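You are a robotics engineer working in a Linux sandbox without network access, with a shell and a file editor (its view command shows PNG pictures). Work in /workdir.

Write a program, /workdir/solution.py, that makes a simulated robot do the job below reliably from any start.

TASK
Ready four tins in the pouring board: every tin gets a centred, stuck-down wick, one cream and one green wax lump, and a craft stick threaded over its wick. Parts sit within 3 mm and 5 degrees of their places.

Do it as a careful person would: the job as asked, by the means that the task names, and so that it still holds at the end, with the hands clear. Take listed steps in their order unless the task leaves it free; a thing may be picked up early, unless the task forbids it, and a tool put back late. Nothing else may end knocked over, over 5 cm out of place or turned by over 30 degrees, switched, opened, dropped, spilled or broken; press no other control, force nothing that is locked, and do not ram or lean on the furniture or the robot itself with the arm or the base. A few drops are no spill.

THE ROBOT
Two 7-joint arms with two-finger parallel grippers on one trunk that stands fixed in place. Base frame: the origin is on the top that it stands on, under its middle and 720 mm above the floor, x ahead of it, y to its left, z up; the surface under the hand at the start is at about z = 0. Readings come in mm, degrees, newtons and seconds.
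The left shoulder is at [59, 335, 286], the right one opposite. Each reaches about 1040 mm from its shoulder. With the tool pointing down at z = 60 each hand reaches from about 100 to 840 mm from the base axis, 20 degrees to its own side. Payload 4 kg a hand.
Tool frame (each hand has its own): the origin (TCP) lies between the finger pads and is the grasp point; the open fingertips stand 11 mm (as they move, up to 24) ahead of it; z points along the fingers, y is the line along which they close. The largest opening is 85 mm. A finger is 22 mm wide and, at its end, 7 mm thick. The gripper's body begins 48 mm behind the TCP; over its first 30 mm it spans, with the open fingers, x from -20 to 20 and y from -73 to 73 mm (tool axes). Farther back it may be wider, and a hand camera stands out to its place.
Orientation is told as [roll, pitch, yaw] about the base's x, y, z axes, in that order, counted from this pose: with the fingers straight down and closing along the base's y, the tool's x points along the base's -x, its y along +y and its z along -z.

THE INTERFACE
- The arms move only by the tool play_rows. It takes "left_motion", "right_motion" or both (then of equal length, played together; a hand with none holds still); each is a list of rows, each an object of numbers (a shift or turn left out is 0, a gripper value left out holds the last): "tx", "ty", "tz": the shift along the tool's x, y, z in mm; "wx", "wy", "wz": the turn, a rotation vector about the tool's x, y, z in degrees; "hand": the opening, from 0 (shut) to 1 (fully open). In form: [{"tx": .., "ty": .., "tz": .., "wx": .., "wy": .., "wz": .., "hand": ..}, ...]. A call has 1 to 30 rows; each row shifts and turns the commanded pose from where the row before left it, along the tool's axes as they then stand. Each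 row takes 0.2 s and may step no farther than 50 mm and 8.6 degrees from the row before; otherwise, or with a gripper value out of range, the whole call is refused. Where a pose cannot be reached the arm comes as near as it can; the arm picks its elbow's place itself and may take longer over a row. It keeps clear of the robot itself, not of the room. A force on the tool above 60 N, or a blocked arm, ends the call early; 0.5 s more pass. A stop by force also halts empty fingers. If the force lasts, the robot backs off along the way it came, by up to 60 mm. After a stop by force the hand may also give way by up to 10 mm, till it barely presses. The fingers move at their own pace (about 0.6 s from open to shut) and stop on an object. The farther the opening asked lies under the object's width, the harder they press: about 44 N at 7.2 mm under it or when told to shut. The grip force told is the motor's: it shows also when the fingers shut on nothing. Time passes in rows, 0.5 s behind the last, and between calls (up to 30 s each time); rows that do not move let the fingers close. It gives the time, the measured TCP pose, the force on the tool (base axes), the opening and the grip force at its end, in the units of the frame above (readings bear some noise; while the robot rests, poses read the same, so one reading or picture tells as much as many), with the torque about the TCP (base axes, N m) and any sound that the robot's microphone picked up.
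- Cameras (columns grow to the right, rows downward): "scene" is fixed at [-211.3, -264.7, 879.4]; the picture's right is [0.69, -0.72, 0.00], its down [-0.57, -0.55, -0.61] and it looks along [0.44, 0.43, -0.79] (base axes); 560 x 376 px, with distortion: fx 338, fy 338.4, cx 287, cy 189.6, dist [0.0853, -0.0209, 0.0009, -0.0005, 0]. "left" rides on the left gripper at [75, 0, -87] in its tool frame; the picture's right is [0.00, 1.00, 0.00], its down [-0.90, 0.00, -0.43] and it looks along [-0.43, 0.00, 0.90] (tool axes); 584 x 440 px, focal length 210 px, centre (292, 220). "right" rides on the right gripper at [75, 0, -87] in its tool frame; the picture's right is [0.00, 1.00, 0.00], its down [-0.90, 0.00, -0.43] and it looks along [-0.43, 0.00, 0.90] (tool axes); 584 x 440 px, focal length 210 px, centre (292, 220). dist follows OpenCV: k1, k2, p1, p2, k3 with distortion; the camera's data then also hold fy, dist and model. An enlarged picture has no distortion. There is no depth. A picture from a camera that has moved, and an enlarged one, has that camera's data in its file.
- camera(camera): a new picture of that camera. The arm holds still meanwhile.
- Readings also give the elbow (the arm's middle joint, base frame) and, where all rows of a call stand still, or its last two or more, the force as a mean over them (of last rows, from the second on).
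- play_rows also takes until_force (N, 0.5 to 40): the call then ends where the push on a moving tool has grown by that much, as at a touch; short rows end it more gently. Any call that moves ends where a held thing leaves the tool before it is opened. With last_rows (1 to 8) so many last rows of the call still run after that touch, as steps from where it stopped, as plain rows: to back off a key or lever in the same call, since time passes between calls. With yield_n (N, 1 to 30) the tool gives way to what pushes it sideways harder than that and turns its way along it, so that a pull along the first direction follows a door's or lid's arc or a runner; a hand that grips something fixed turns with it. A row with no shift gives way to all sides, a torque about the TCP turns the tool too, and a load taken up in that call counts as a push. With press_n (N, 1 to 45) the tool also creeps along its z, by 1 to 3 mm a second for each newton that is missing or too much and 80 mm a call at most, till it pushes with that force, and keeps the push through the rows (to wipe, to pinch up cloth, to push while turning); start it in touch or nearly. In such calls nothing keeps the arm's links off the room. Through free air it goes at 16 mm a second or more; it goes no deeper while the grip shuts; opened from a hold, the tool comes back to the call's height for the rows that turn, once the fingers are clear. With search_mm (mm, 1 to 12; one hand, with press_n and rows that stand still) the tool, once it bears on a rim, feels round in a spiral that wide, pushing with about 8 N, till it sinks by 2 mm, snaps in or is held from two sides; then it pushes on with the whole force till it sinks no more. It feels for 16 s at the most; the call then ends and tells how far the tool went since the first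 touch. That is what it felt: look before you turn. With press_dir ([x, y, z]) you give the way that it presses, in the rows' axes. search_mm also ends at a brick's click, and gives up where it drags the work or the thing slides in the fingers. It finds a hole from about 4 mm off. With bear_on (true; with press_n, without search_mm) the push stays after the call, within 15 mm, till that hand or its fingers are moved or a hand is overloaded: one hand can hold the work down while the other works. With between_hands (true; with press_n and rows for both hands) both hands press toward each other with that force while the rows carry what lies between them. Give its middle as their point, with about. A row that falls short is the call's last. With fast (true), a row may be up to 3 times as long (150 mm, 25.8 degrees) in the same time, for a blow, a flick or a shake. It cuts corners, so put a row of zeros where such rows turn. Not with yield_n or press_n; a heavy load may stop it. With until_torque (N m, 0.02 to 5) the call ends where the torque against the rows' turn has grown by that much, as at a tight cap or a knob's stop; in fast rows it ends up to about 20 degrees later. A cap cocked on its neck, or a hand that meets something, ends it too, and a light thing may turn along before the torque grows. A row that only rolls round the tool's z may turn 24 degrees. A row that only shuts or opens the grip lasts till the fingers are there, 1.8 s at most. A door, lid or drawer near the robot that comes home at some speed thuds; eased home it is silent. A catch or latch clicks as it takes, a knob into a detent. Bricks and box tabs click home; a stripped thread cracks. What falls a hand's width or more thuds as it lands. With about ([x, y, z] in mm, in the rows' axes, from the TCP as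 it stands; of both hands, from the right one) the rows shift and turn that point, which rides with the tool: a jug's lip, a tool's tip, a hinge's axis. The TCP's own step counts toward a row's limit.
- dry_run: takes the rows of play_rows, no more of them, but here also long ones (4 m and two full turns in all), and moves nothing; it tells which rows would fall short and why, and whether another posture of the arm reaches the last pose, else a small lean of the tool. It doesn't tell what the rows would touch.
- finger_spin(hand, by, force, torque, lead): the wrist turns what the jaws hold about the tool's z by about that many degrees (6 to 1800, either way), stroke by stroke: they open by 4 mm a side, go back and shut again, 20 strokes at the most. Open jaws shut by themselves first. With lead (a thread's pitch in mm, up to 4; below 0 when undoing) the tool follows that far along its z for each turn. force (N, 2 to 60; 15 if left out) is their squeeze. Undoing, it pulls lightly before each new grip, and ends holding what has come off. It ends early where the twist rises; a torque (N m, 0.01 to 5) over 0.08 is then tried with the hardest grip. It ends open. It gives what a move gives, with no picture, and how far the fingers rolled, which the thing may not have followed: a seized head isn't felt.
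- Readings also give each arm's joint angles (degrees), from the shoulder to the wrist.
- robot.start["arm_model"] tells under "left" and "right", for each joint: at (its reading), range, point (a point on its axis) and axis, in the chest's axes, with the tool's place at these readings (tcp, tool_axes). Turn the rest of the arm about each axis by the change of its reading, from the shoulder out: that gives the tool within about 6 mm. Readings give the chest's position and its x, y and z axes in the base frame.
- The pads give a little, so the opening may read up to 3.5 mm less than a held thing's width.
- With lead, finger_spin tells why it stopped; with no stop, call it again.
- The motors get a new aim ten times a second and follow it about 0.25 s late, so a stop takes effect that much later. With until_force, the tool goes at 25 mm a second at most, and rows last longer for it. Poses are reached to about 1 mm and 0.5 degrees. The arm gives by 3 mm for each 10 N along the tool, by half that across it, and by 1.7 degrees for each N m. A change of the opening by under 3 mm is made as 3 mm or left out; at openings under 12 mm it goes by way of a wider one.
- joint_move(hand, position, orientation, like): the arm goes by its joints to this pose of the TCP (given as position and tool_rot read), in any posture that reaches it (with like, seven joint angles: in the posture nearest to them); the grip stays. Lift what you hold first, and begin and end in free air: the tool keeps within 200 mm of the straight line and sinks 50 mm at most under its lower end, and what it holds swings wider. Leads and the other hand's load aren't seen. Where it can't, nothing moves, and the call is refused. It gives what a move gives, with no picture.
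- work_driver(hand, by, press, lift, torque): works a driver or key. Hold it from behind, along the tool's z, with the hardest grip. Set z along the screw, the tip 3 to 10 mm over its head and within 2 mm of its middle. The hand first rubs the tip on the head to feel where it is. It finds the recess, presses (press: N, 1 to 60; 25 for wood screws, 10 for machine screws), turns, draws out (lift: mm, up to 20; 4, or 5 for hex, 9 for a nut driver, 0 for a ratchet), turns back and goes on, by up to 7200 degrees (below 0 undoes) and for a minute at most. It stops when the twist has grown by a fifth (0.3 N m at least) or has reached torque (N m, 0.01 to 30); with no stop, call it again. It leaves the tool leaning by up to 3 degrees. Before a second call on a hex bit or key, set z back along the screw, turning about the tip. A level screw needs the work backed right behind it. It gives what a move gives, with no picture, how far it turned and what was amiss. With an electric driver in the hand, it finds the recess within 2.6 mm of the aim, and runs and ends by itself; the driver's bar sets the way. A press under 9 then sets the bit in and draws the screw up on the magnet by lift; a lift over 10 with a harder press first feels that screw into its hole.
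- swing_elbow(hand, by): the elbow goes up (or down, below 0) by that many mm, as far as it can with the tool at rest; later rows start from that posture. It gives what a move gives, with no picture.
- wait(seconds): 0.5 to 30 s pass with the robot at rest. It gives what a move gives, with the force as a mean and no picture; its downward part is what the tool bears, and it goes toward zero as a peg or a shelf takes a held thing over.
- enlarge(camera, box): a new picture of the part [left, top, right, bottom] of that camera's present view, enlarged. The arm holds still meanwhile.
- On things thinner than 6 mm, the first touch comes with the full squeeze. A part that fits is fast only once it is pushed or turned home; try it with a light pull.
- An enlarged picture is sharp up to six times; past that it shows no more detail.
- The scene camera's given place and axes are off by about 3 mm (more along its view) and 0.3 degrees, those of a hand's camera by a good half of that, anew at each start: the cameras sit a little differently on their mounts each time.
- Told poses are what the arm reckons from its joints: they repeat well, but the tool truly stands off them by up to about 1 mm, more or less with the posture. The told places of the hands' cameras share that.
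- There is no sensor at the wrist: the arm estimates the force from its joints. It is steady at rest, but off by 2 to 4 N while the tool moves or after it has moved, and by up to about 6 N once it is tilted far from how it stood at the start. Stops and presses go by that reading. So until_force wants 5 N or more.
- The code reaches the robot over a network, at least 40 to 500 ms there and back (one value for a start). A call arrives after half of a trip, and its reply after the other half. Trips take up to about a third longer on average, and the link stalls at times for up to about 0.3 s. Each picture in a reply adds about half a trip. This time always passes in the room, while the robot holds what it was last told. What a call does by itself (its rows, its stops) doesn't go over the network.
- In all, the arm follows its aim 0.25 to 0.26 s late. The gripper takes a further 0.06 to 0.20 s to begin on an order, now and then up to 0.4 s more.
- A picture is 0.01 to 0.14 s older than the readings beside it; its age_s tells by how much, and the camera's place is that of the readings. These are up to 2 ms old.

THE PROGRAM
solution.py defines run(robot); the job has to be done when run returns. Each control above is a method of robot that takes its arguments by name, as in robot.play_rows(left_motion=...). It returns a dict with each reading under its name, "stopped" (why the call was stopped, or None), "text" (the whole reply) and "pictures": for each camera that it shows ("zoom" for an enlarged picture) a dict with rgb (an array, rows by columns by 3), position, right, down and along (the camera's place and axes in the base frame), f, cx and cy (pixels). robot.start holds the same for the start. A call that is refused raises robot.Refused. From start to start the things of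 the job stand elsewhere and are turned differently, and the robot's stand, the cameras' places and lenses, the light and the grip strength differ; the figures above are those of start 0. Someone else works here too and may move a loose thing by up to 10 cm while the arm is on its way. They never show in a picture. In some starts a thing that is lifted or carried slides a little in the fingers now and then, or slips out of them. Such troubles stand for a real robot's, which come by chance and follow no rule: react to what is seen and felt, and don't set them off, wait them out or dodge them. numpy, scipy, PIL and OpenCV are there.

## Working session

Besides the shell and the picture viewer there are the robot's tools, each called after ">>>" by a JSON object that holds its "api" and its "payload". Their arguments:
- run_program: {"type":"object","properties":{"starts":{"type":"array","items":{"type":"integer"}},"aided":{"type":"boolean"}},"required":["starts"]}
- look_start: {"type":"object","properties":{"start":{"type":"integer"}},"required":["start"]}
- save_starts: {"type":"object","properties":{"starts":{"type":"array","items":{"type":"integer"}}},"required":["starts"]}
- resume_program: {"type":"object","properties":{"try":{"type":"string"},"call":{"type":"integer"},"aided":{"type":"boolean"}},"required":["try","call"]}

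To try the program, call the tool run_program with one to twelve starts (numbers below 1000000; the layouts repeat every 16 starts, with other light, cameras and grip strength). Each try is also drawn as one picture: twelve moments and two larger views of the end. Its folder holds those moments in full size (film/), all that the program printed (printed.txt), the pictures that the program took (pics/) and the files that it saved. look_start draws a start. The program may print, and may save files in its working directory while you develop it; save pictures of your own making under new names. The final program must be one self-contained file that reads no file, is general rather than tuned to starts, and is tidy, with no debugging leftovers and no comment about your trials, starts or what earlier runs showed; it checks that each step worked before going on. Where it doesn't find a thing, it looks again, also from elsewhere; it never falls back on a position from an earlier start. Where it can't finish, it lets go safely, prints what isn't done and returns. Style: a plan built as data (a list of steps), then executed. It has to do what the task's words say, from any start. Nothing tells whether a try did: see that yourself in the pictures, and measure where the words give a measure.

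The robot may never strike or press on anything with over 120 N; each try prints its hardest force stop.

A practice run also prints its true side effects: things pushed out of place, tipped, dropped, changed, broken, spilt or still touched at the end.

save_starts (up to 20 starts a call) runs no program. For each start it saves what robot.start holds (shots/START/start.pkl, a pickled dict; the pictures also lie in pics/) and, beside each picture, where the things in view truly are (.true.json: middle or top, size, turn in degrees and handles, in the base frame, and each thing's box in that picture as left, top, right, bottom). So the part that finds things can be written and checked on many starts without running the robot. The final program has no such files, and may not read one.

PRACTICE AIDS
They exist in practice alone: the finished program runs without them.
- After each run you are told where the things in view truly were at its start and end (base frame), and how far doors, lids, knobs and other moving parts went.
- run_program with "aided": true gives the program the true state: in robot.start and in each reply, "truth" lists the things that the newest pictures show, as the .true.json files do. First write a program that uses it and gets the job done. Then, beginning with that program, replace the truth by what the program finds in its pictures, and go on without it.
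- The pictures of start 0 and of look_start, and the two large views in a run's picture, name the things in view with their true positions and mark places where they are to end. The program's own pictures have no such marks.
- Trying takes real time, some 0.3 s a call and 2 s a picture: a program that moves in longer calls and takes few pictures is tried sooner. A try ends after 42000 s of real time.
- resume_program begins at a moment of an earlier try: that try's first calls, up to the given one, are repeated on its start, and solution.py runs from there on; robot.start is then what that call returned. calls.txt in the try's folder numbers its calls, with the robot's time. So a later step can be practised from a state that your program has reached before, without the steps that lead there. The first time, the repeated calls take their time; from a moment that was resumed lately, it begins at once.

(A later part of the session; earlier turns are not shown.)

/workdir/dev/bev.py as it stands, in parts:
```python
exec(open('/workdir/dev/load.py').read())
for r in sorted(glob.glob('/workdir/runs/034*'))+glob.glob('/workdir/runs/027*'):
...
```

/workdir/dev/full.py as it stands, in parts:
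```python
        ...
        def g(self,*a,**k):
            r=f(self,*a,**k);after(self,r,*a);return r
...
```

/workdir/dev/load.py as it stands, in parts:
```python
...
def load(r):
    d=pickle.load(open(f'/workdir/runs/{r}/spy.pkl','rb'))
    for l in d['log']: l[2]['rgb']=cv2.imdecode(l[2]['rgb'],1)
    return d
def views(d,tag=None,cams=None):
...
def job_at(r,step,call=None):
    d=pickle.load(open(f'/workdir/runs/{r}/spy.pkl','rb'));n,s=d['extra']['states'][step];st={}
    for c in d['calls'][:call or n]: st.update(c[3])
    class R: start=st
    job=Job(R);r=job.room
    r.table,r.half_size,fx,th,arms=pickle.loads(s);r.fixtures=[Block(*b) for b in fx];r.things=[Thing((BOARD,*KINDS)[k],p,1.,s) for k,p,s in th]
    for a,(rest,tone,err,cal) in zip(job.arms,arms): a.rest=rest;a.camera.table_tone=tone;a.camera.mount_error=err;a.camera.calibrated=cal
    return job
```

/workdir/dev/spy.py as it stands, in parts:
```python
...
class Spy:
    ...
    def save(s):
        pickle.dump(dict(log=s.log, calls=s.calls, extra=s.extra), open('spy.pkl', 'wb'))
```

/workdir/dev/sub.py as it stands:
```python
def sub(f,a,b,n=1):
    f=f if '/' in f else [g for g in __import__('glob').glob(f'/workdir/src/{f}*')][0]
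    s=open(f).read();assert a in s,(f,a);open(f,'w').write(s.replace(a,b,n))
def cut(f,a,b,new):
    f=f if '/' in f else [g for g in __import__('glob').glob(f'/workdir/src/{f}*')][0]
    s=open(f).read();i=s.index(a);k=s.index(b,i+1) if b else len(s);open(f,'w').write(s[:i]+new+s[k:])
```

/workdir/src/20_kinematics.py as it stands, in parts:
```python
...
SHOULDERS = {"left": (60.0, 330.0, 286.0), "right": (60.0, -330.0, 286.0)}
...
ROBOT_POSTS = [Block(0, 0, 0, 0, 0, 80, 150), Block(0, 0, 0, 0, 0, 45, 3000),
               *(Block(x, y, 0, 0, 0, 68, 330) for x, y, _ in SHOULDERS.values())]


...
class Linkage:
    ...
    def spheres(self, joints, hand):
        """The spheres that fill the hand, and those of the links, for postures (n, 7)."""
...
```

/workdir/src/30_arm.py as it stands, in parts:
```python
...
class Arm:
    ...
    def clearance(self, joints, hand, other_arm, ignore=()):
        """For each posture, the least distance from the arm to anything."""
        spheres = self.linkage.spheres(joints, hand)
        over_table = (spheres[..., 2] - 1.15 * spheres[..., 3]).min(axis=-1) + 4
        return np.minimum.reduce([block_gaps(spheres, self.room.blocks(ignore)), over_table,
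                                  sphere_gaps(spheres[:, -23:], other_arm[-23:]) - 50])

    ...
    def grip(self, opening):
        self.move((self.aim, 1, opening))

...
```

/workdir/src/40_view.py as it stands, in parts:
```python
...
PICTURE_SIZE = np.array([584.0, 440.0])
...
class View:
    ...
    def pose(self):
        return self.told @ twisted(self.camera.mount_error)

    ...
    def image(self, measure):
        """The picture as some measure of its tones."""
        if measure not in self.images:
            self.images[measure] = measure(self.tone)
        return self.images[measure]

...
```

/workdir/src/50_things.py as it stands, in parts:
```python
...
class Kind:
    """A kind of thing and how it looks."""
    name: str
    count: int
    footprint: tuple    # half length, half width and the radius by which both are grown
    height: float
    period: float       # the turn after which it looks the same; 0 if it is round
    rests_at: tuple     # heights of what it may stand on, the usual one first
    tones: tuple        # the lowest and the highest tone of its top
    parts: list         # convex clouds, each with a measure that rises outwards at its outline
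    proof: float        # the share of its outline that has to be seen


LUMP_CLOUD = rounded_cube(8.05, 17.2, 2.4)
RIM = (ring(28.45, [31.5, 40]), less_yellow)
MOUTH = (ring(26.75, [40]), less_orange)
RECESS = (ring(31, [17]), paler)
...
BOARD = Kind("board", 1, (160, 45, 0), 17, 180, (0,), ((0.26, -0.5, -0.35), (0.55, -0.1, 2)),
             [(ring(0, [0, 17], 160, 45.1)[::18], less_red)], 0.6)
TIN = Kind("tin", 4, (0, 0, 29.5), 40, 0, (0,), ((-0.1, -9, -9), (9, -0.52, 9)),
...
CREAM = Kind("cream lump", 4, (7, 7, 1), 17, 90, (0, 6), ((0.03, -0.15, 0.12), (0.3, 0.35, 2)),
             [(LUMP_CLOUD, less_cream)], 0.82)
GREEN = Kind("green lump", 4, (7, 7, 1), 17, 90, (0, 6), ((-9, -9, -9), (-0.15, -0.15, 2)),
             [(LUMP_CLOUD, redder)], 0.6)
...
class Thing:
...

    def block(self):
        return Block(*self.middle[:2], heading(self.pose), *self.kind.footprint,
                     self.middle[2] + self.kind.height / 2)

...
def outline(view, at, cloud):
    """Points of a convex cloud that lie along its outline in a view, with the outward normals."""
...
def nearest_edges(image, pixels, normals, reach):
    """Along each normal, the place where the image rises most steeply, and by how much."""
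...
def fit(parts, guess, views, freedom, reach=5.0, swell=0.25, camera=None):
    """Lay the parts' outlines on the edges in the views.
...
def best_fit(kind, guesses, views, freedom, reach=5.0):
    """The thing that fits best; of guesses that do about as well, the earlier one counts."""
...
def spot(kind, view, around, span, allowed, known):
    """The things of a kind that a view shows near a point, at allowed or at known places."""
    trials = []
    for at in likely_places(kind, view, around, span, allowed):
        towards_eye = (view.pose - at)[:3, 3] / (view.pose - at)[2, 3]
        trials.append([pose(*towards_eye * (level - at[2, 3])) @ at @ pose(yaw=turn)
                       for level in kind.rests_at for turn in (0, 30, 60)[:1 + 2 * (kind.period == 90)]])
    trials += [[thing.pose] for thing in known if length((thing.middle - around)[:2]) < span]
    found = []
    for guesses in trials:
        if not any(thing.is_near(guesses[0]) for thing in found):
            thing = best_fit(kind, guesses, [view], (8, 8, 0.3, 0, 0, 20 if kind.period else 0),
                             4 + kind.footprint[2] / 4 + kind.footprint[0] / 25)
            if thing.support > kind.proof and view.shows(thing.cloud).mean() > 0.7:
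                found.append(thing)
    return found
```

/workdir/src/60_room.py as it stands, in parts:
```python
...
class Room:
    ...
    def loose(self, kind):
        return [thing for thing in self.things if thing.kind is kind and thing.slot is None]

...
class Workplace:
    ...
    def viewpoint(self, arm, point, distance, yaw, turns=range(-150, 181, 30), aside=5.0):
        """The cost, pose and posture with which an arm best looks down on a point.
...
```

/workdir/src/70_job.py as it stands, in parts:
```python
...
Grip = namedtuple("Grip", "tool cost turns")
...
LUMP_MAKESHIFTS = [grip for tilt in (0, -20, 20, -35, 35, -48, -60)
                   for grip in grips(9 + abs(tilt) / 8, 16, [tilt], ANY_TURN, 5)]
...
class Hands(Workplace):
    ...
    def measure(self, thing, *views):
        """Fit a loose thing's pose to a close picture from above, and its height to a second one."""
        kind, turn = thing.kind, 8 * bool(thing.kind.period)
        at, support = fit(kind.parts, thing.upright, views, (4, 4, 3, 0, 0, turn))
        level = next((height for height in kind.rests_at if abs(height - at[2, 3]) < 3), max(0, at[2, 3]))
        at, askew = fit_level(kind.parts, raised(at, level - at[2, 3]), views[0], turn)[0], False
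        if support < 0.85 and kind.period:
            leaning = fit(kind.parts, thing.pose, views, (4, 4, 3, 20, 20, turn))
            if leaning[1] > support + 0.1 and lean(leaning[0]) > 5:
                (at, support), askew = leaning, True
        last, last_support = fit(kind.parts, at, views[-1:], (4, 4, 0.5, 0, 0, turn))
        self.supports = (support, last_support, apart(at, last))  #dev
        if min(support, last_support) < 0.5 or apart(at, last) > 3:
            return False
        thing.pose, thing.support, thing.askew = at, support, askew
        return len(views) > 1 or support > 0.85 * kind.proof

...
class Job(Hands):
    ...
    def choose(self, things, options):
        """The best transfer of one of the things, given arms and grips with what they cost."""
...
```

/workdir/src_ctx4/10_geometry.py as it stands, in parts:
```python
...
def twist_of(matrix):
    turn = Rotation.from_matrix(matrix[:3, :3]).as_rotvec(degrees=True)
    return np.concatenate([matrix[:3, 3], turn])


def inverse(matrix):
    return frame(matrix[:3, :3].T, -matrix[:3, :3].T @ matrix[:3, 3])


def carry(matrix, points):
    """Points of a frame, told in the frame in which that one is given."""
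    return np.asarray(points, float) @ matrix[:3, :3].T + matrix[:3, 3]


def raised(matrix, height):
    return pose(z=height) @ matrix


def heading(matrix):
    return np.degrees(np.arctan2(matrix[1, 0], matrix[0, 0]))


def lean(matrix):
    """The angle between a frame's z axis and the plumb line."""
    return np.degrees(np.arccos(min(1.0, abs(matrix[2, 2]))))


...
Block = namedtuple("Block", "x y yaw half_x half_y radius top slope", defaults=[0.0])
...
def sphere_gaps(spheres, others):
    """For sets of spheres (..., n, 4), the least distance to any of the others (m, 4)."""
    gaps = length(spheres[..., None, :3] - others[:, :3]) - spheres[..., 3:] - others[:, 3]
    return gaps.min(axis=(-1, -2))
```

View /workdir/pics/m.png

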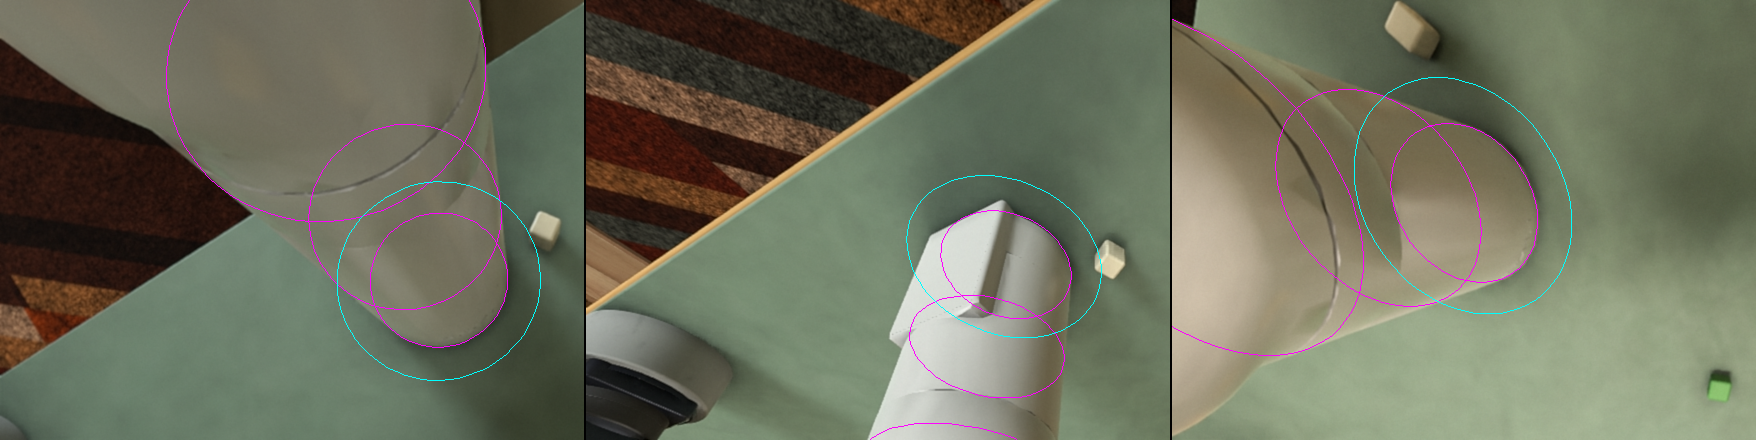

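```bash
cd /workdir && python3 - <<'E'
exec(open('dev/sub.py').read())
sub('20','''               *(Block(x, y, 0, 0, 0, 68, 330) for x, y, _ in SHOULDERS.values())]
''','''               *(Block(x, y, 0, 0, 0, 49, 330) for x, y, _ in SHOULDERS.values()),
               *(Block(x - 32, y, 0, 32, 36, 0, 110) for x, y, _ in SHOULDERS.values())]
SHOULDER_BALLS = np.array([(*shoulder, 76.0) for shoulder in SHOULDERS.values()])
''')
sub('30','''                                  sphere_gaps(spheres[:, -23:]''','''                                  sphere_gaps(spheres, SHOULDER_BALLS),
                                  sphere_gaps(spheres[:, -23:]''')
sub('50','less_red)], 0.6)','less_red)], 0.72)')
sub('70','''            leaning = fit(kind.parts, thing.pose, views, (4, 4, 3, 20, 20, turn))
            if leaning[1] > support + 0.1 and lean(leaning[0]) > 5:
                (at, support), askew = leaning, True
''','''            leaning = best_fit(kind, [thing.pose, *thing.leaning_poses()], views, (4, 4, 3, 20, 20, 20))
            if leaning.support > support + 0.1 and lean(leaning.pose) > 5:
                at, support, askew = leaning.pose, leaning.support, True
''')
sub('50','''    def block(self):''','''    def leaning_poses(self):
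        """Poses with about this middle, in which one side rests on something higher."""
        half, tilt = pose(z=self.kind.height / 2), 22 if self.kind.period == 90 else 8
        return [raised(self.upright, 2) @ half @ pose(yaw=yaw + side, pitch=tilt) @ pose(yaw=-side) @ inverse(half)
                for yaw in self.kind.turns_to_try for side in (0, 90, 180, 270)]

    def block(self):''')
sub('50','''    proof: float        # the share of its outline that has to be seen
''','''    proof: float        # the share of its outline that has to be seen

    @property
    def turns_to_try(self):
        return (0, 30, 60) if self.period == 90 else (0,)
''')
sub('50','for turn in (0, 30, 60)[:1 + 2 * (kind.period == 90)]]','for turn in kind.turns_to_try]')
sub('/workdir/dev/load.py','r.fixtures=[Block(*b) for b in fx]','r.fixtures=ROBOT_POSTS+[Block(*b) for b in fx if b[3]>40]')
sub('/workdir/dev/full.py','r.fixtures=[Block(*b) for b in fx]','r.fixtures=ROBOT_POSTS+[Block(*b) for b in fx if b[3]>40]')
E
python3 - <<'E'
exec(open('/workdir/dev/load.py').read())
import time
for r,s in (('034_start91',15),('034_start92',16)):
    job=job_at(r,s);t0=time.time();T=job.room.loose(CREAM)[0];p=T.pose
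    for dy in (0,20,40,60,80):
        T.pose=p@pose(yaw=dy)
        t=job.choose([T],[(g.cost,a,g) for a in job.arms for g in LUMP_MAKESHIFTS])
        print(r,dy,t.arm and (t.arm.side,round(t.cost),t.grip.cost,t.approach.posture.round(),round(job.viewpoint(t.arm,T.middle,210,heading(t.approach.start),aside=0)[0])))
d=load('034_start91');job=job_at('034_start91',15)
for v in views(d,[i for i,l in enumerate(d['log']) if l[3]['call'] in (332,428,486,544)]):
    for y in (0,40):
        T=Thing(CREAM,pose(397,594,0,y));print(v.st['call'],job.measure(T,v),np.round(job.supports,2),twist_of(T.pose).round())
E
```

```text
034_start91 0 ('left', 310, np.float64(245.0), array([-97.,  22.,   0., 140.,  10.,  53.,   5.]), 413)
034_start91 20 ('left', 305, np.float64(245.0), array([-111.,   23.,    0.,  137.,    6.,   55.,    3.]), 411)
034_start91 40 ('left', 304, np.float64(245.0), array([-125.,   23.,    0.,  136.,    1.,   55.,    1.]), 388)
034_start91 60 ('left', 307, np.float64(245.0), array([-138.,   23.,    0.,  137.,   -3.,   55.,   -2.]), 365)
034_start91 80 ('left', 314, np.float64(245.0), array([-90.,  22.,   0., 141.,  12.,  52.,   6.]), 406)
034_start92 0 ('left', 312, np.float64(245.0), array([-105.,   22.,    0.,  140.,   -7.,   53.,   -4.]), 397)
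034_start92 20 ('left', 309, np.float64(245.0), array([-55.,  22.,   0., 140.,   7.,  53.,   4.]), 376)
034_start92 40 ('left', 305, np.float64(245.0), array([-69.,  22.,   0., 139.,   3.,  54.,   2.]), 399)
034_start92 60 ('left', 305, np.float64(245.0), array([-83.,  22.,   0., 138.,  -1.,  54.,  -1.]), 415)
034_start92 80 ('left', 309, np.float64(245.0), array([-98.,  22.,   0., 139.,  -5.,  53.,  -3.]), 401)
332 True [1. 1. 0.] [396. 590.   6. -26.  -9.  37.]
332 True [1. 1. 0.] [396. 590.   6. -26.  -9.  37.]
428 True [1. 1. 0.] [396. 590.   6. -26.  -9.  37.]
428 True [1. 1. 0.] [396. 590.   6. -26.  -9.  37.]
486 True [1. 1. 0.] [396. 591.   6. -26.  -9.  37.]
486 True [1. 1. 0.] [396. 591.   6. -26.  -9.  37.]
544 False [0. 0. 0.] [397. 594.   0.   0.   0.   0.]
544 False [0. 0. 0.] [397. 594.   0.   0.   0.  40.]
```

```bash
cd /workdir && for s in 90:62:85 95:64:87; do IFS=: read r a b <<< "$s"; python3 - <<E
import pickle,numpy as np
d=pickle.load(open('/workdir/runs/034_start$r/spy.pkl','rb'))
for n in range($a,$b):
    tag,name,kw,r=d['calls'][n-1]
    if name=='play_rows' and r['left_position'][2]<60: print(n,len(kw['left_motion']),r['left_position'],np.round(r['left_contact_force']),[(*map(int,t['centre']),t['tilt']) for t in r.get('truth',[]) if ('tin' in t['name'] and 25<t['centre'][2]<45)],bool(r['stopped']))
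E
done; grep -h "measure 1 False" runs/034*/log.txt | sed -E 's/ +/ /g; s/measure 1 False//' | paste - - - | head -8
python3 - <<'E'
exec(open('/workdir/dev/load.py').read())
ims=[]
for r,cs in (('88',(434,462,466,470,474)),('91',(249,276,544)),('85',(192,)),('93',(152,170))):
    d=pickle.load(open(f'/workdir/runs/034_start{r}/spy.pkl','rb'))
    ims+=[cv2.resize(cv2.imdecode(l[2]['rgb'],1),None,fx=.42,fy=.42,interpolation=cv2.INTER_AREA) for l in d['log'] if l[3]['call'] in cs]
save(ims,W=1500)
E
```

```text
62 3 [332.0, 85.5, 59.7] [ 1.  0. -1.] [(332, 85, 43, 0)] False
63 13 [332.2, 85.6, 51.7] [1. 0. 0.] [(332, 85, 35, 0)] True
64 1 [332.3, 85.6, 51.6] [ 2.  0. -0.] [(332, 85, 35, 0)] False
73 8 [331.8, 85.5, 46.7] [ 3. -0. -1.] [(332, 85, 35, 0)] False
74 14 [332.0, 86.4, 34.7] [2. 0. 3.] [(333, 86, 28, 0)] True
75 1 [332.1, 86.1, 35.1] [1. 0. 5.] [(333, 86, 28, 0)] False
82 8 [332.8, 86.0, 46.8] [ 2.  1. -1.] [(333, 86, 28, 0)] False
83 14 [331.1, 87.7, 34.4] [-0.  4. 32.] [(333, 86, 28, 0)] False
84 6 [331.1, 87.8, 34.4] [-3.  4. 46.] [(333, 86, 28, 0)] False
65 13 [469.5, 79.7, 51.7] [0. 1. 2.] [(469, 80, 34, 0)] True
66 1 [469.4, 79.7, 51.6] [0. 1. 1.] [(469, 80, 34, 0)] False
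75 8 [469.5, 79.8, 46.7] [1. 1. 1.] [(469, 80, 34, 0)] False
76 15 [468.0, 81.0, 35.2] [1. 2. 2.] [(468, 80, 28, 0)] True
77 1 [468.2, 80.9, 35.6] [0. 2. 3.] [(468, 80, 28, 0)] False
84 8 [469.0, 80.5, 46.5] [ 0. -0.  1.] [(468, 80, 28, 0)] False
85 15 [467.0, 81.6, 34.9] [-3.  2. 34.] [(468, 80, 28, 0)] False
86 6 [467.0, 81.6, 34.7] [-5.  4. 47.] [(468, 80, 28, 0)] False
[192 384s]  [602.7 422.4 4. 0. 0. 0. ] [ 5 5 259]	[434 695s]  [189.8 -83.2 4. 0. 0. 0. ] [25 25 1]	[462 736s]  [ 195.4 -117.7 4. 0. 0. 0. ] [14 15 77]
[466 741s]  [ 203.4 -186.6 4. 0. 0. 0. ] [15 15 14]	[470 745s]  [ 199. -157.3 4. 0. 0. 0. ] [15 15 21]	[474 752s]  [ 208.5 -219.4 4. 0. 0. 0. ] [15 16 21]
[249 574s]  [ 188.8 -213.7 4. 0. 0. 0. ] [ 10 15 149]	[276 634s]  [ 174.9 -243.3 4. 0. 0. 0. ] [ 15 17 137]	[332 767s]  [392.3 594.5 0. 0. 0. -17.8] [33 52 46]
[428 1015s]  [391. 591.3 6.1 0. 0. -21.6] [45 44 23]	[486 1213s]  [391.1 591.3 6. 0. 0. -20.9] [43 43 13]	[544 1434s]  [ 335. -216. 24.3 0. 0. 62.7] [55 54 2]
```

View /workdir/pics/m.png

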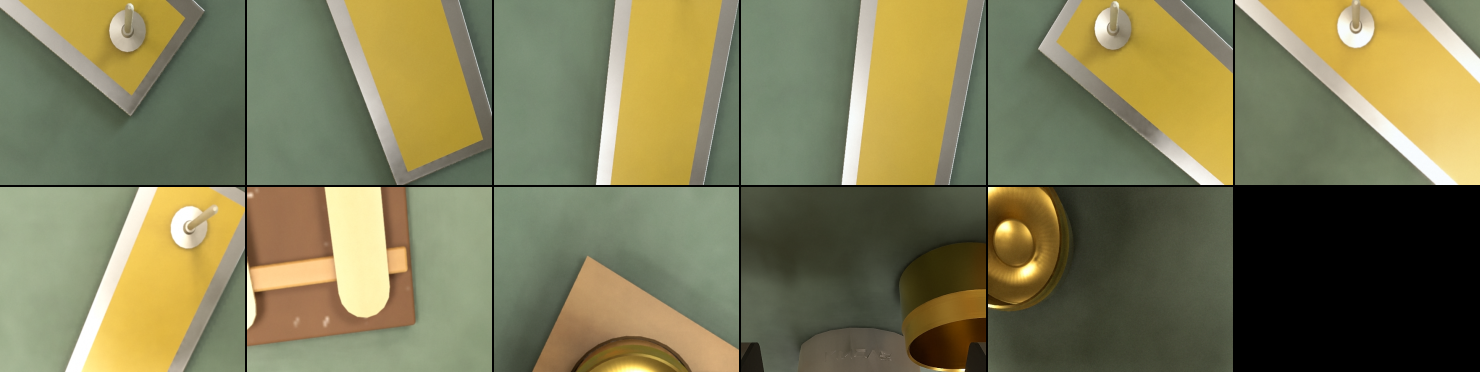

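```bash
cd /workdir
cat > dev/asp.py <<'E'
exec(open('/workdir/dev/load.py').read())
def oblong(thing, view):
    cloud, change = thing.kind.parts[0]
    points, normals = outline(view, thing.pose, cloud)
    pixels, scale = view.pixels(carry(thing.pose, points)), view.scale(thing.middle)
    edges, _ = nearest_edges(view.image(change), pixels, normals, 1.5 * scale)
    out = np.sum((edges - pixels) * normals, axis=1) / scale
    sides = [np.median(out[(sign * points[:, axis] > 6) & (np.abs(points[:, 1 - axis]) < 5)]) for axis in (0, 1) for sign in (1, -1)]
    return sides @ np.array([1, 1, -1, -1])
for r in sorted(glob.glob('/workdir/runs/034*')):
    r=r[14:];d=load(r);out=[]
    I=[i for i,l in enumerate(d['log']) if 'lump' in l[0] and l[2]['f']>1000 and d['log'][i-1][2]['f']<220]
    for v in views(d,I):
        K=CREAM if 'cream' in v.tag else GREEN
        ray=v.pose[:3,:3]@np.r_[(PICTURE_SIZE/2-v.centre)/v.focal,1];p=v.pose[:3,3]-ray*(v.pose[2,3]-9)/ray[2]
        t=best_fit(K,[pose(*p[:2],0,y) for y in (0,30,60)],[v],(4,4,4,0,0,20))
        if t.support>.7: out.append(f'{K.name[0]}{abs(oblong(t,v)):.2f}')
    print(r,*out)
E
python3 dev/asp.py
```

```text
034_start80 c0.02 c0.09 c0.01 g0.00 g0.15 g0.03
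034_start82 c0.03 c0.05 c0.00 g0.13 g0.31
034_start85
034_start87 c0.02 c0.04 g0.01 g0.01
034_start88 c0.00 c0.03 c0.06 c0.00 g0.22 g0.17 g0.34 g0.28
034_start89 c0.16 c0.04 c0.02 c0.08 g0.00 g1.22 g0.01 g0.06 g0.07
034_start90 c0.06 c0.01 c0.04 c0.05 g0.20 g0.10 g0.15 g0.27 g0.00
034_start91 c0.00 c0.53 c0.06 c0.01 c0.14 c1.73 c0.85 c0.02 g0.09 g0.10 g0.11
034_start92 c0.06 c0.04 c0.02 c0.03
034_start93 c0.04 c0.04 c0.02 c0.04 c0.10 c0.03 g0.15 g0.12 g0.02 g0.06
034_start94 c0.05 c0.01 c0.04 c0.00 c0.05 g0.09 g0.08 g0.10 g0.01
034_start95 c0.03 c0.01 c0.07 c0.05 c0.01 c0.00 c0.01 g0.17 g0.04 g0.15 g0.16
```

```bash
cd /workdir && wc -l src/*.py && cat src/00_head.py src/10_geometry.py src/30_arm.py
```

```text
   17 src/00_head.py
  103 src/10_geometry.py
  113 src/20_kinematics.py
  220 src/30_arm.py
  172 src/40_view.py
  288 src/50_things.py
  249 src/60_room.py
  557 src/70_job.py
   35 src/90_run.py
 1754 total
"""Ready four candle tins in the pouring board.

Lengths are in mm, angles in degrees and forces in N. A pose is a 4 x 4 matrix in
the base frame. A thing's own frame has its origin in the middle of its underside.
"""
import itertools
from collections import Counter, namedtuple
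from contextlib import suppress
from dataclasses import dataclass
from functools import partial

import cv2
import numpy as np
from scipy.ndimage import binary_fill_holes
from scipy.sparse.csgraph import dijkstra
from scipy.spatial.transform import Rotation


class Trouble(Exception):
    """A step did not work out."""


# ------------------------------------------------------------------ geometry

def spin(axis, degrees):
    """Rotations about x, y or z (0, 1, 2) for an array of angles."""
    angle = np.radians(degrees)
    i, j = (axis + 1) % 3, (axis + 2) % 3
    matrix = np.zeros(np.shape(angle) + (3, 3))
    matrix[..., axis, axis] = 1
    matrix[..., i, i] = matrix[..., j, j] = np.cos(angle)
    matrix[..., j, i] = np.sin(angle)
    matrix[..., i, j] = -np.sin(angle)
    return matrix


def frame(rotation, origin):
    matrix = np.eye(4)
    matrix[:3, :3], matrix[:3, 3] = rotation, origin
    return matrix


def pose(x=0.0, y=0.0, z=0.0, yaw=0.0, pitch=0.0, roll=0.0):
    return frame(spin(2, yaw) @ spin(1, pitch) @ spin(0, roll), (x, y, z))


def twisted(twist):
    """The pose for a shift and a rotation vector, given as six numbers."""
    return frame(cv2.Rodrigues(np.radians(twist[3:]))[0], twist[:3])


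def twist_of(matrix):
    turn = Rotation.from_matrix(matrix[:3, :3]).as_rotvec(degrees=True)
    return np.concatenate([matrix[:3, 3], turn])


def inverse(matrix):
    return frame(matrix[:3, :3].T, -matrix[:3, :3].T @ matrix[:3, 3])


def carry(matrix, points):
    """Points of a frame, told in the frame in which that one is given."""
    return np.asarray(points, float) @ matrix[:3, :3].T + matrix[:3, 3]


def raised(matrix, height):
    return pose(z=height) @ matrix


def heading(matrix):
    return np.degrees(np.arctan2(matrix[1, 0], matrix[0, 0]))


def lean(matrix):
    """The angle between a frame's z axis and the plumb line."""
    return np.degrees(np.arccos(min(1.0, abs(matrix[2, 2]))))


def wrapped(angle, period=360.0):
    return (angle + period / 2) % period - period / 2


def apart(first, second):
    """The distance between two poses, seen from above."""
    return float(np.hypot(*(first[:2, 3] - second[:2, 3])))


def length(vectors):
    return np.linalg.norm(vectors, axis=-1)


def unit(vectors):
    return vectors / np.maximum(length(vectors), 1e-9)[..., None]


# An upright obstacle: a rectangle grown by a radius, whose -x face may lean back.
Block = namedtuple("Block", "x y yaw half_x half_y radius top slope", defaults=[0.0])


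def block_gaps(spheres, blocks):
    """For sets of spheres (..., n, 4), the least distance to any of the blocks."""
    x, y, yaw, half_x, half_y, radius, top, slope = np.array(blocks, float).T
    dx, dy, z = spheres[..., :1] - x, spheres[..., 1:2] - y, spheres[..., 2:3]
    cos, sin = np.cos(np.radians(yaw)), np.sin(np.radians(yaw))
    along = dx * cos + dy * sin
    out_x = np.maximum(along - half_x, (slope * z - along - half_x) / np.hypot(1, slope))
    out_y = np.abs(dy * cos - dx * sin) - half_y

    def joined(a, b):
        return np.where((a > 0) & (b > 0), np.hypot(a, b), np.maximum(a, b))

    gaps = joined(joined(out_x, out_y) - radius, z - top) - spheres[..., 3:]
    return gaps.min(axis=(-1, -2))


def sphere_gaps(spheres, others):
    """For sets of spheres (..., n, 4), the least distance to any of the others (m, 4)."""
    gaps = length(spheres[..., None, :3] - others[:, :3]) - spheres[..., 3:] - others[:, 3]
    return gaps.min(axis=(-1, -2))


# ------------------------------------------------------------------ moving an arm

class Dropped(Trouble):
    """What the hand held has left it."""


class Refusal(Trouble):
    """The robot did not take a call."""


class Arm:
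    """One arm with its gripper and camera. All that it does keeps clear of the room."""

    def __init__(self, link, room, side):
        self.link, self.room, self.side = link, room, side
        self.linkage = Linkage(side)
        self.partner = None
        self.rest = self.joints
        self.aim = self.tool
        self.trail = [self.tool[:3, 3]] * 2
        self.load, self.load_width = np.zeros((0, 4)), 0.0
        self.camera = Camera(self)

    def reading(self, name):
        return np.array(self.link.latest[f"{self.side}_{name}"], float)

    @property
    def tool(self):
        roll, pitch, yaw = self.reading("tool_rot")
        return pose(*self.reading("position"), yaw, pitch, roll) @ TOLD_ZERO

    @property
    def joints(self):
        return self.reading("joint angles")

    @property
    def opening(self):
        return float(np.clip(self.reading("opening"), 0, WIDEST))

    @property
    def resting(self):
        return length((self.tool - self.linkage.tool(self.rest))[:3, 3]) < 15

    def spans(self, width):
        """Whether the fingers stand far enough apart for a thing of that width."""
        return self.opening >= max(width - 4.5, 0.6 * width)

    def body(self, joints=None):
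        joints = self.joints if joints is None else joints
        return self.linkage.spheres(joints[None], hand_spheres(self.opening))[0]

    def clearance(self, joints, hand, other_arm, ignore=()):
        """For each posture, the least distance from the arm to anything."""
        spheres = self.linkage.spheres(joints, hand)
        over_table = (spheres[..., 2] - 1.15 * spheres[..., 3]).min(axis=-1) + 4
        return np.minimum.reduce([block_gaps(spheres, self.room.blocks(ignore)), over_table,
                                  sphere_gaps(spheres, SHOULDER_BALLS),
                                  sphere_gaps(spheres[:, -23:], other_arm[-23:]) - 50])

    def posture_for(self, tools, opening, ignore=(), margin=2.0, beat=np.inf):
        """The cost and the best posture from which straight moves lead through these poses."""
        options = np.stack([self.linkage.postures(tool) for tool in tools], axis=1)
        sweep = np.abs(options - options[:, :1]).max(axis=(1, 2))
        costs = awkwardness(options).max(axis=1) + 0.15 * np.abs(options[:, 0] - self.joints).max(1)
        for index in np.argsort(costs)[:3]:
            if sweep[index] < 75 and costs[index] < beat:
                gap = self.clearance(path_through(options[index], 3.0), hand_spheres(opening),
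                                     self.partner.body(self.partner.rest), ignore).min()
                if gap > margin:
                    return costs[index] + 4 * max(0, 15 - gap), options[index, 0]
        return np.inf, None

    def stations(self, joints):
        """Postures by which the arm may leave or reach this one: lifted, or tucked in."""
        tool, rolls = self.linkage.tool(joints), joints[2:3]
        inward = unit((self.linkage.shoulder - tool[:3, 3]) * [1, 1, 0])
        lifted = [self.linkage.postures(pose(*inward * back) @ raised(tool, up), rolls)
                  [int(joints[5] < 0)] for up in (50, 130, 250) for back in (0, up, -up)]
        tucked = [np.array([swing, dip, 0, bend, 0, wrist, roll])
                  for swing in (joints[0], joints[0] / 2, joints[0] / 4 - 45)
                  for dip, bend, wrist in ((-7, 87, 100), (-25, 90, 115)) for roll in (joints[6], 0)]
        return [posture for posture in lifted if np.isfinite(posture).all()] + tucked

    def route(self, goal):
        """Postures that lead clear of everything from the present one to the goal."""
        hand, other_arm = np.vstack([self.load, hand_spheres(self.opening)]), self.partner.body()
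        ends = np.array([self.joints, goal])
        slack = self.clearance(ends, hand, other_arm) - 1

        def clear(postures):
            from_ends = length(self.linkage.chain(postures)[2][:, None] - self.linkage.chain(ends)[2])
            needed = np.minimum(25, (slack + 0.1 * from_ends).min(axis=1))
            return self.clearance(postures, hand, other_arm) >= needed

        stations = np.array(self.stations(ends[0]) + self.stations(ends[1]))
        nodes = np.vstack([ends, stations[clear(stations)]])
        costs = 10 + length((nodes[:, None] - nodes) * [1, 1, 1, 1, 1, 1, 0.3])
        for _ in range(500):
            _, following = dijkstra(costs, indices=1, return_predecessors=True)
            if following[0] < 0:
                break
            chain = [0]
            while chain[-1] != 1:
                leg = [chain[-1], following[chain[-1]]]
                if not clear(path_through(nodes[leg], 3.0)).all():
                    costs[leg, leg[::-1]] = 0
                    break
                chain.append(leg[1])
            else:
                return nodes[chain]
        raise Trouble(f"the {self.side} arm has no clear way")

    def travel(self, tool, posture):
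        """Go through free air to a pose, once the other arm has gone to its rest."""
        self.partner.retire()
        self.follow_route(tool, posture)

    def retire(self):
        if not self.resting:
            self.rest[6] = np.clip(self.joints[6], -140, 140)
            self.follow_route(self.linkage.tool(self.rest), self.rest)

    def follow_route(self, tool, posture):
        route = self.route(posture)
        stops = [stop for leg in zip(route, route[1:]) for stop in self.short_legs(*leg)]
        for joints in stops[:-1]:
            self.joint_move(self.linkage.tool(joints), joints)
        self.joint_move(tool, posture)

    def short_legs(self, start, end):
        """Cut a joint move into legs on which the tool keeps near the straight line."""
        tcp = self.linkage.chain(np.linspace(start, end, 9))[2]
        bulge = length(tcp - np.linspace(tcp[0], tcp[-1], 9)).max()
        if bulge < 130 and tcp[:, 2].min() > min(tcp[0, 2], tcp[-1, 2]) - 35:
            return [end]
        middle = (start + end) / 2
        return self.short_legs(start, middle) + self.short_legs(middle, end)

    def joint_move(self, tool, posture, halvings=2):
        turn = Rotation.from_matrix((tool @ TOLD_ZERO)[:3, :3]).as_euler("xyz", degrees=True)
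        try:
            self.command("joint_move", tool, hand=self.side, position=tool[:3, 3].tolist(),
                         orientation=turn.tolist(), like=posture.tolist())
        except Refusal:
            if not halvings:
                raise
            middle = (self.joints + posture) / 2
            self.joint_move(self.linkage.tool(middle), middle, halvings - 1)
            self.joint_move(tool, posture, halvings - 1)

    def command(self, name, aim, **arguments):
        """Make a call that moves the arm. Tells whether it ended at a touch that was asked for."""
        stopped = self.link.call(name, **arguments)["stopped"]
        self.aim = self.tool if stopped else aim
        self.trail = [self.trail[-1], self.tool[:3, 3]]
        if not self.spans(self.load_width) or "left the tool" in (stopped or ""):
            raise Dropped("it slipped out of the fingers")
        if stopped and "until_force" not in arguments:
            raise Trouble(f"the {self.side} arm was stopped: {stopped}")
        if not stopped and length((self.tool - aim)[:3, 3]) > 15 + length(self.reading("contact_force")):
            self.aim = self.tool
            raise Trouble(f"the {self.side} arm fell short")
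        return bool(stopped)

    def move(self, *legs, **options):
        """Play straight legs, each a pose and the step per row, and perhaps an opening."""
        rows, aims = [], [self.aim]
        for goal, step, *opening in legs:
            start = aims[-1]
            twist = twist_of(inverse(start) @ goal)
            count = int(max(length(twist[:3]) / step, length(twist[3:]) / 7) + 0.999) or 1
            for share in np.arange(1, count + 1) / count:
                aims.append(start @ twisted(twist * share))
                values = twist_of(inverse(aims[-2]) @ aims[-1]).tolist()
                values += [float(width) / WIDEST for width in opening]
                rows.append(dict(zip(("tx", "ty", "tz", "wx", "wy", "wz", "hand"), values)))
        for first in range(0, len(rows), 30):
            motion = {f"{self.side}_motion": rows[first:first + 30]}
            if self.command("play_rows", aims[min(first + 30, len(rows))], **motion, **options):
                return True
        return False

    def grip(self, opening):
        self.move((self.aim, 1, opening))

    def bearing(self, tool, force):
        """The aim at which the arm, as it gives, bears straight down on something at a tool pose."""
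        push = np.array([0.0, 0.0, -force])
        levers = tool[:3, 3] - [self.linkage.shoulder, self.linkage.chain(self.joints)[0]]
        give = JOINT_GIVE * np.cross(np.cross(levers, push), levers).sum(axis=0) + TOOL_GIVE * push
        return pose(*give) @ tool

    def touch(self, depth, force=6.0, step=1.0):
        """Go straight down till something is felt. Tells whether it was."""
        return self.move((raised(self.aim, -depth), step), until_force=force)


def path_through(postures, step):
    """Postures along straight lines in joint space, at most a step of degrees apart."""
    legs = [np.linspace(a, b, int(np.abs(b - a).max() / step) + 1, endpoint=False)
            for a, b in zip(postures, postures[1:])]
    return np.vstack(legs + [postures[-1:]])


class Link:
    """The line to the robot; keeps the latest readings."""

    def __init__(self, robot):
        self.robot = robot
        self.latest = dict(robot.start)

    def call(self, name, **arguments):
        try:
            reply = getattr(self.robot, name)(**arguments)
        except self.robot.Refused as refusal:
            raise Refusal(f"{name} was refused: {refusal}") from refusal
        self.latest.update(reply)
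        return reply
```

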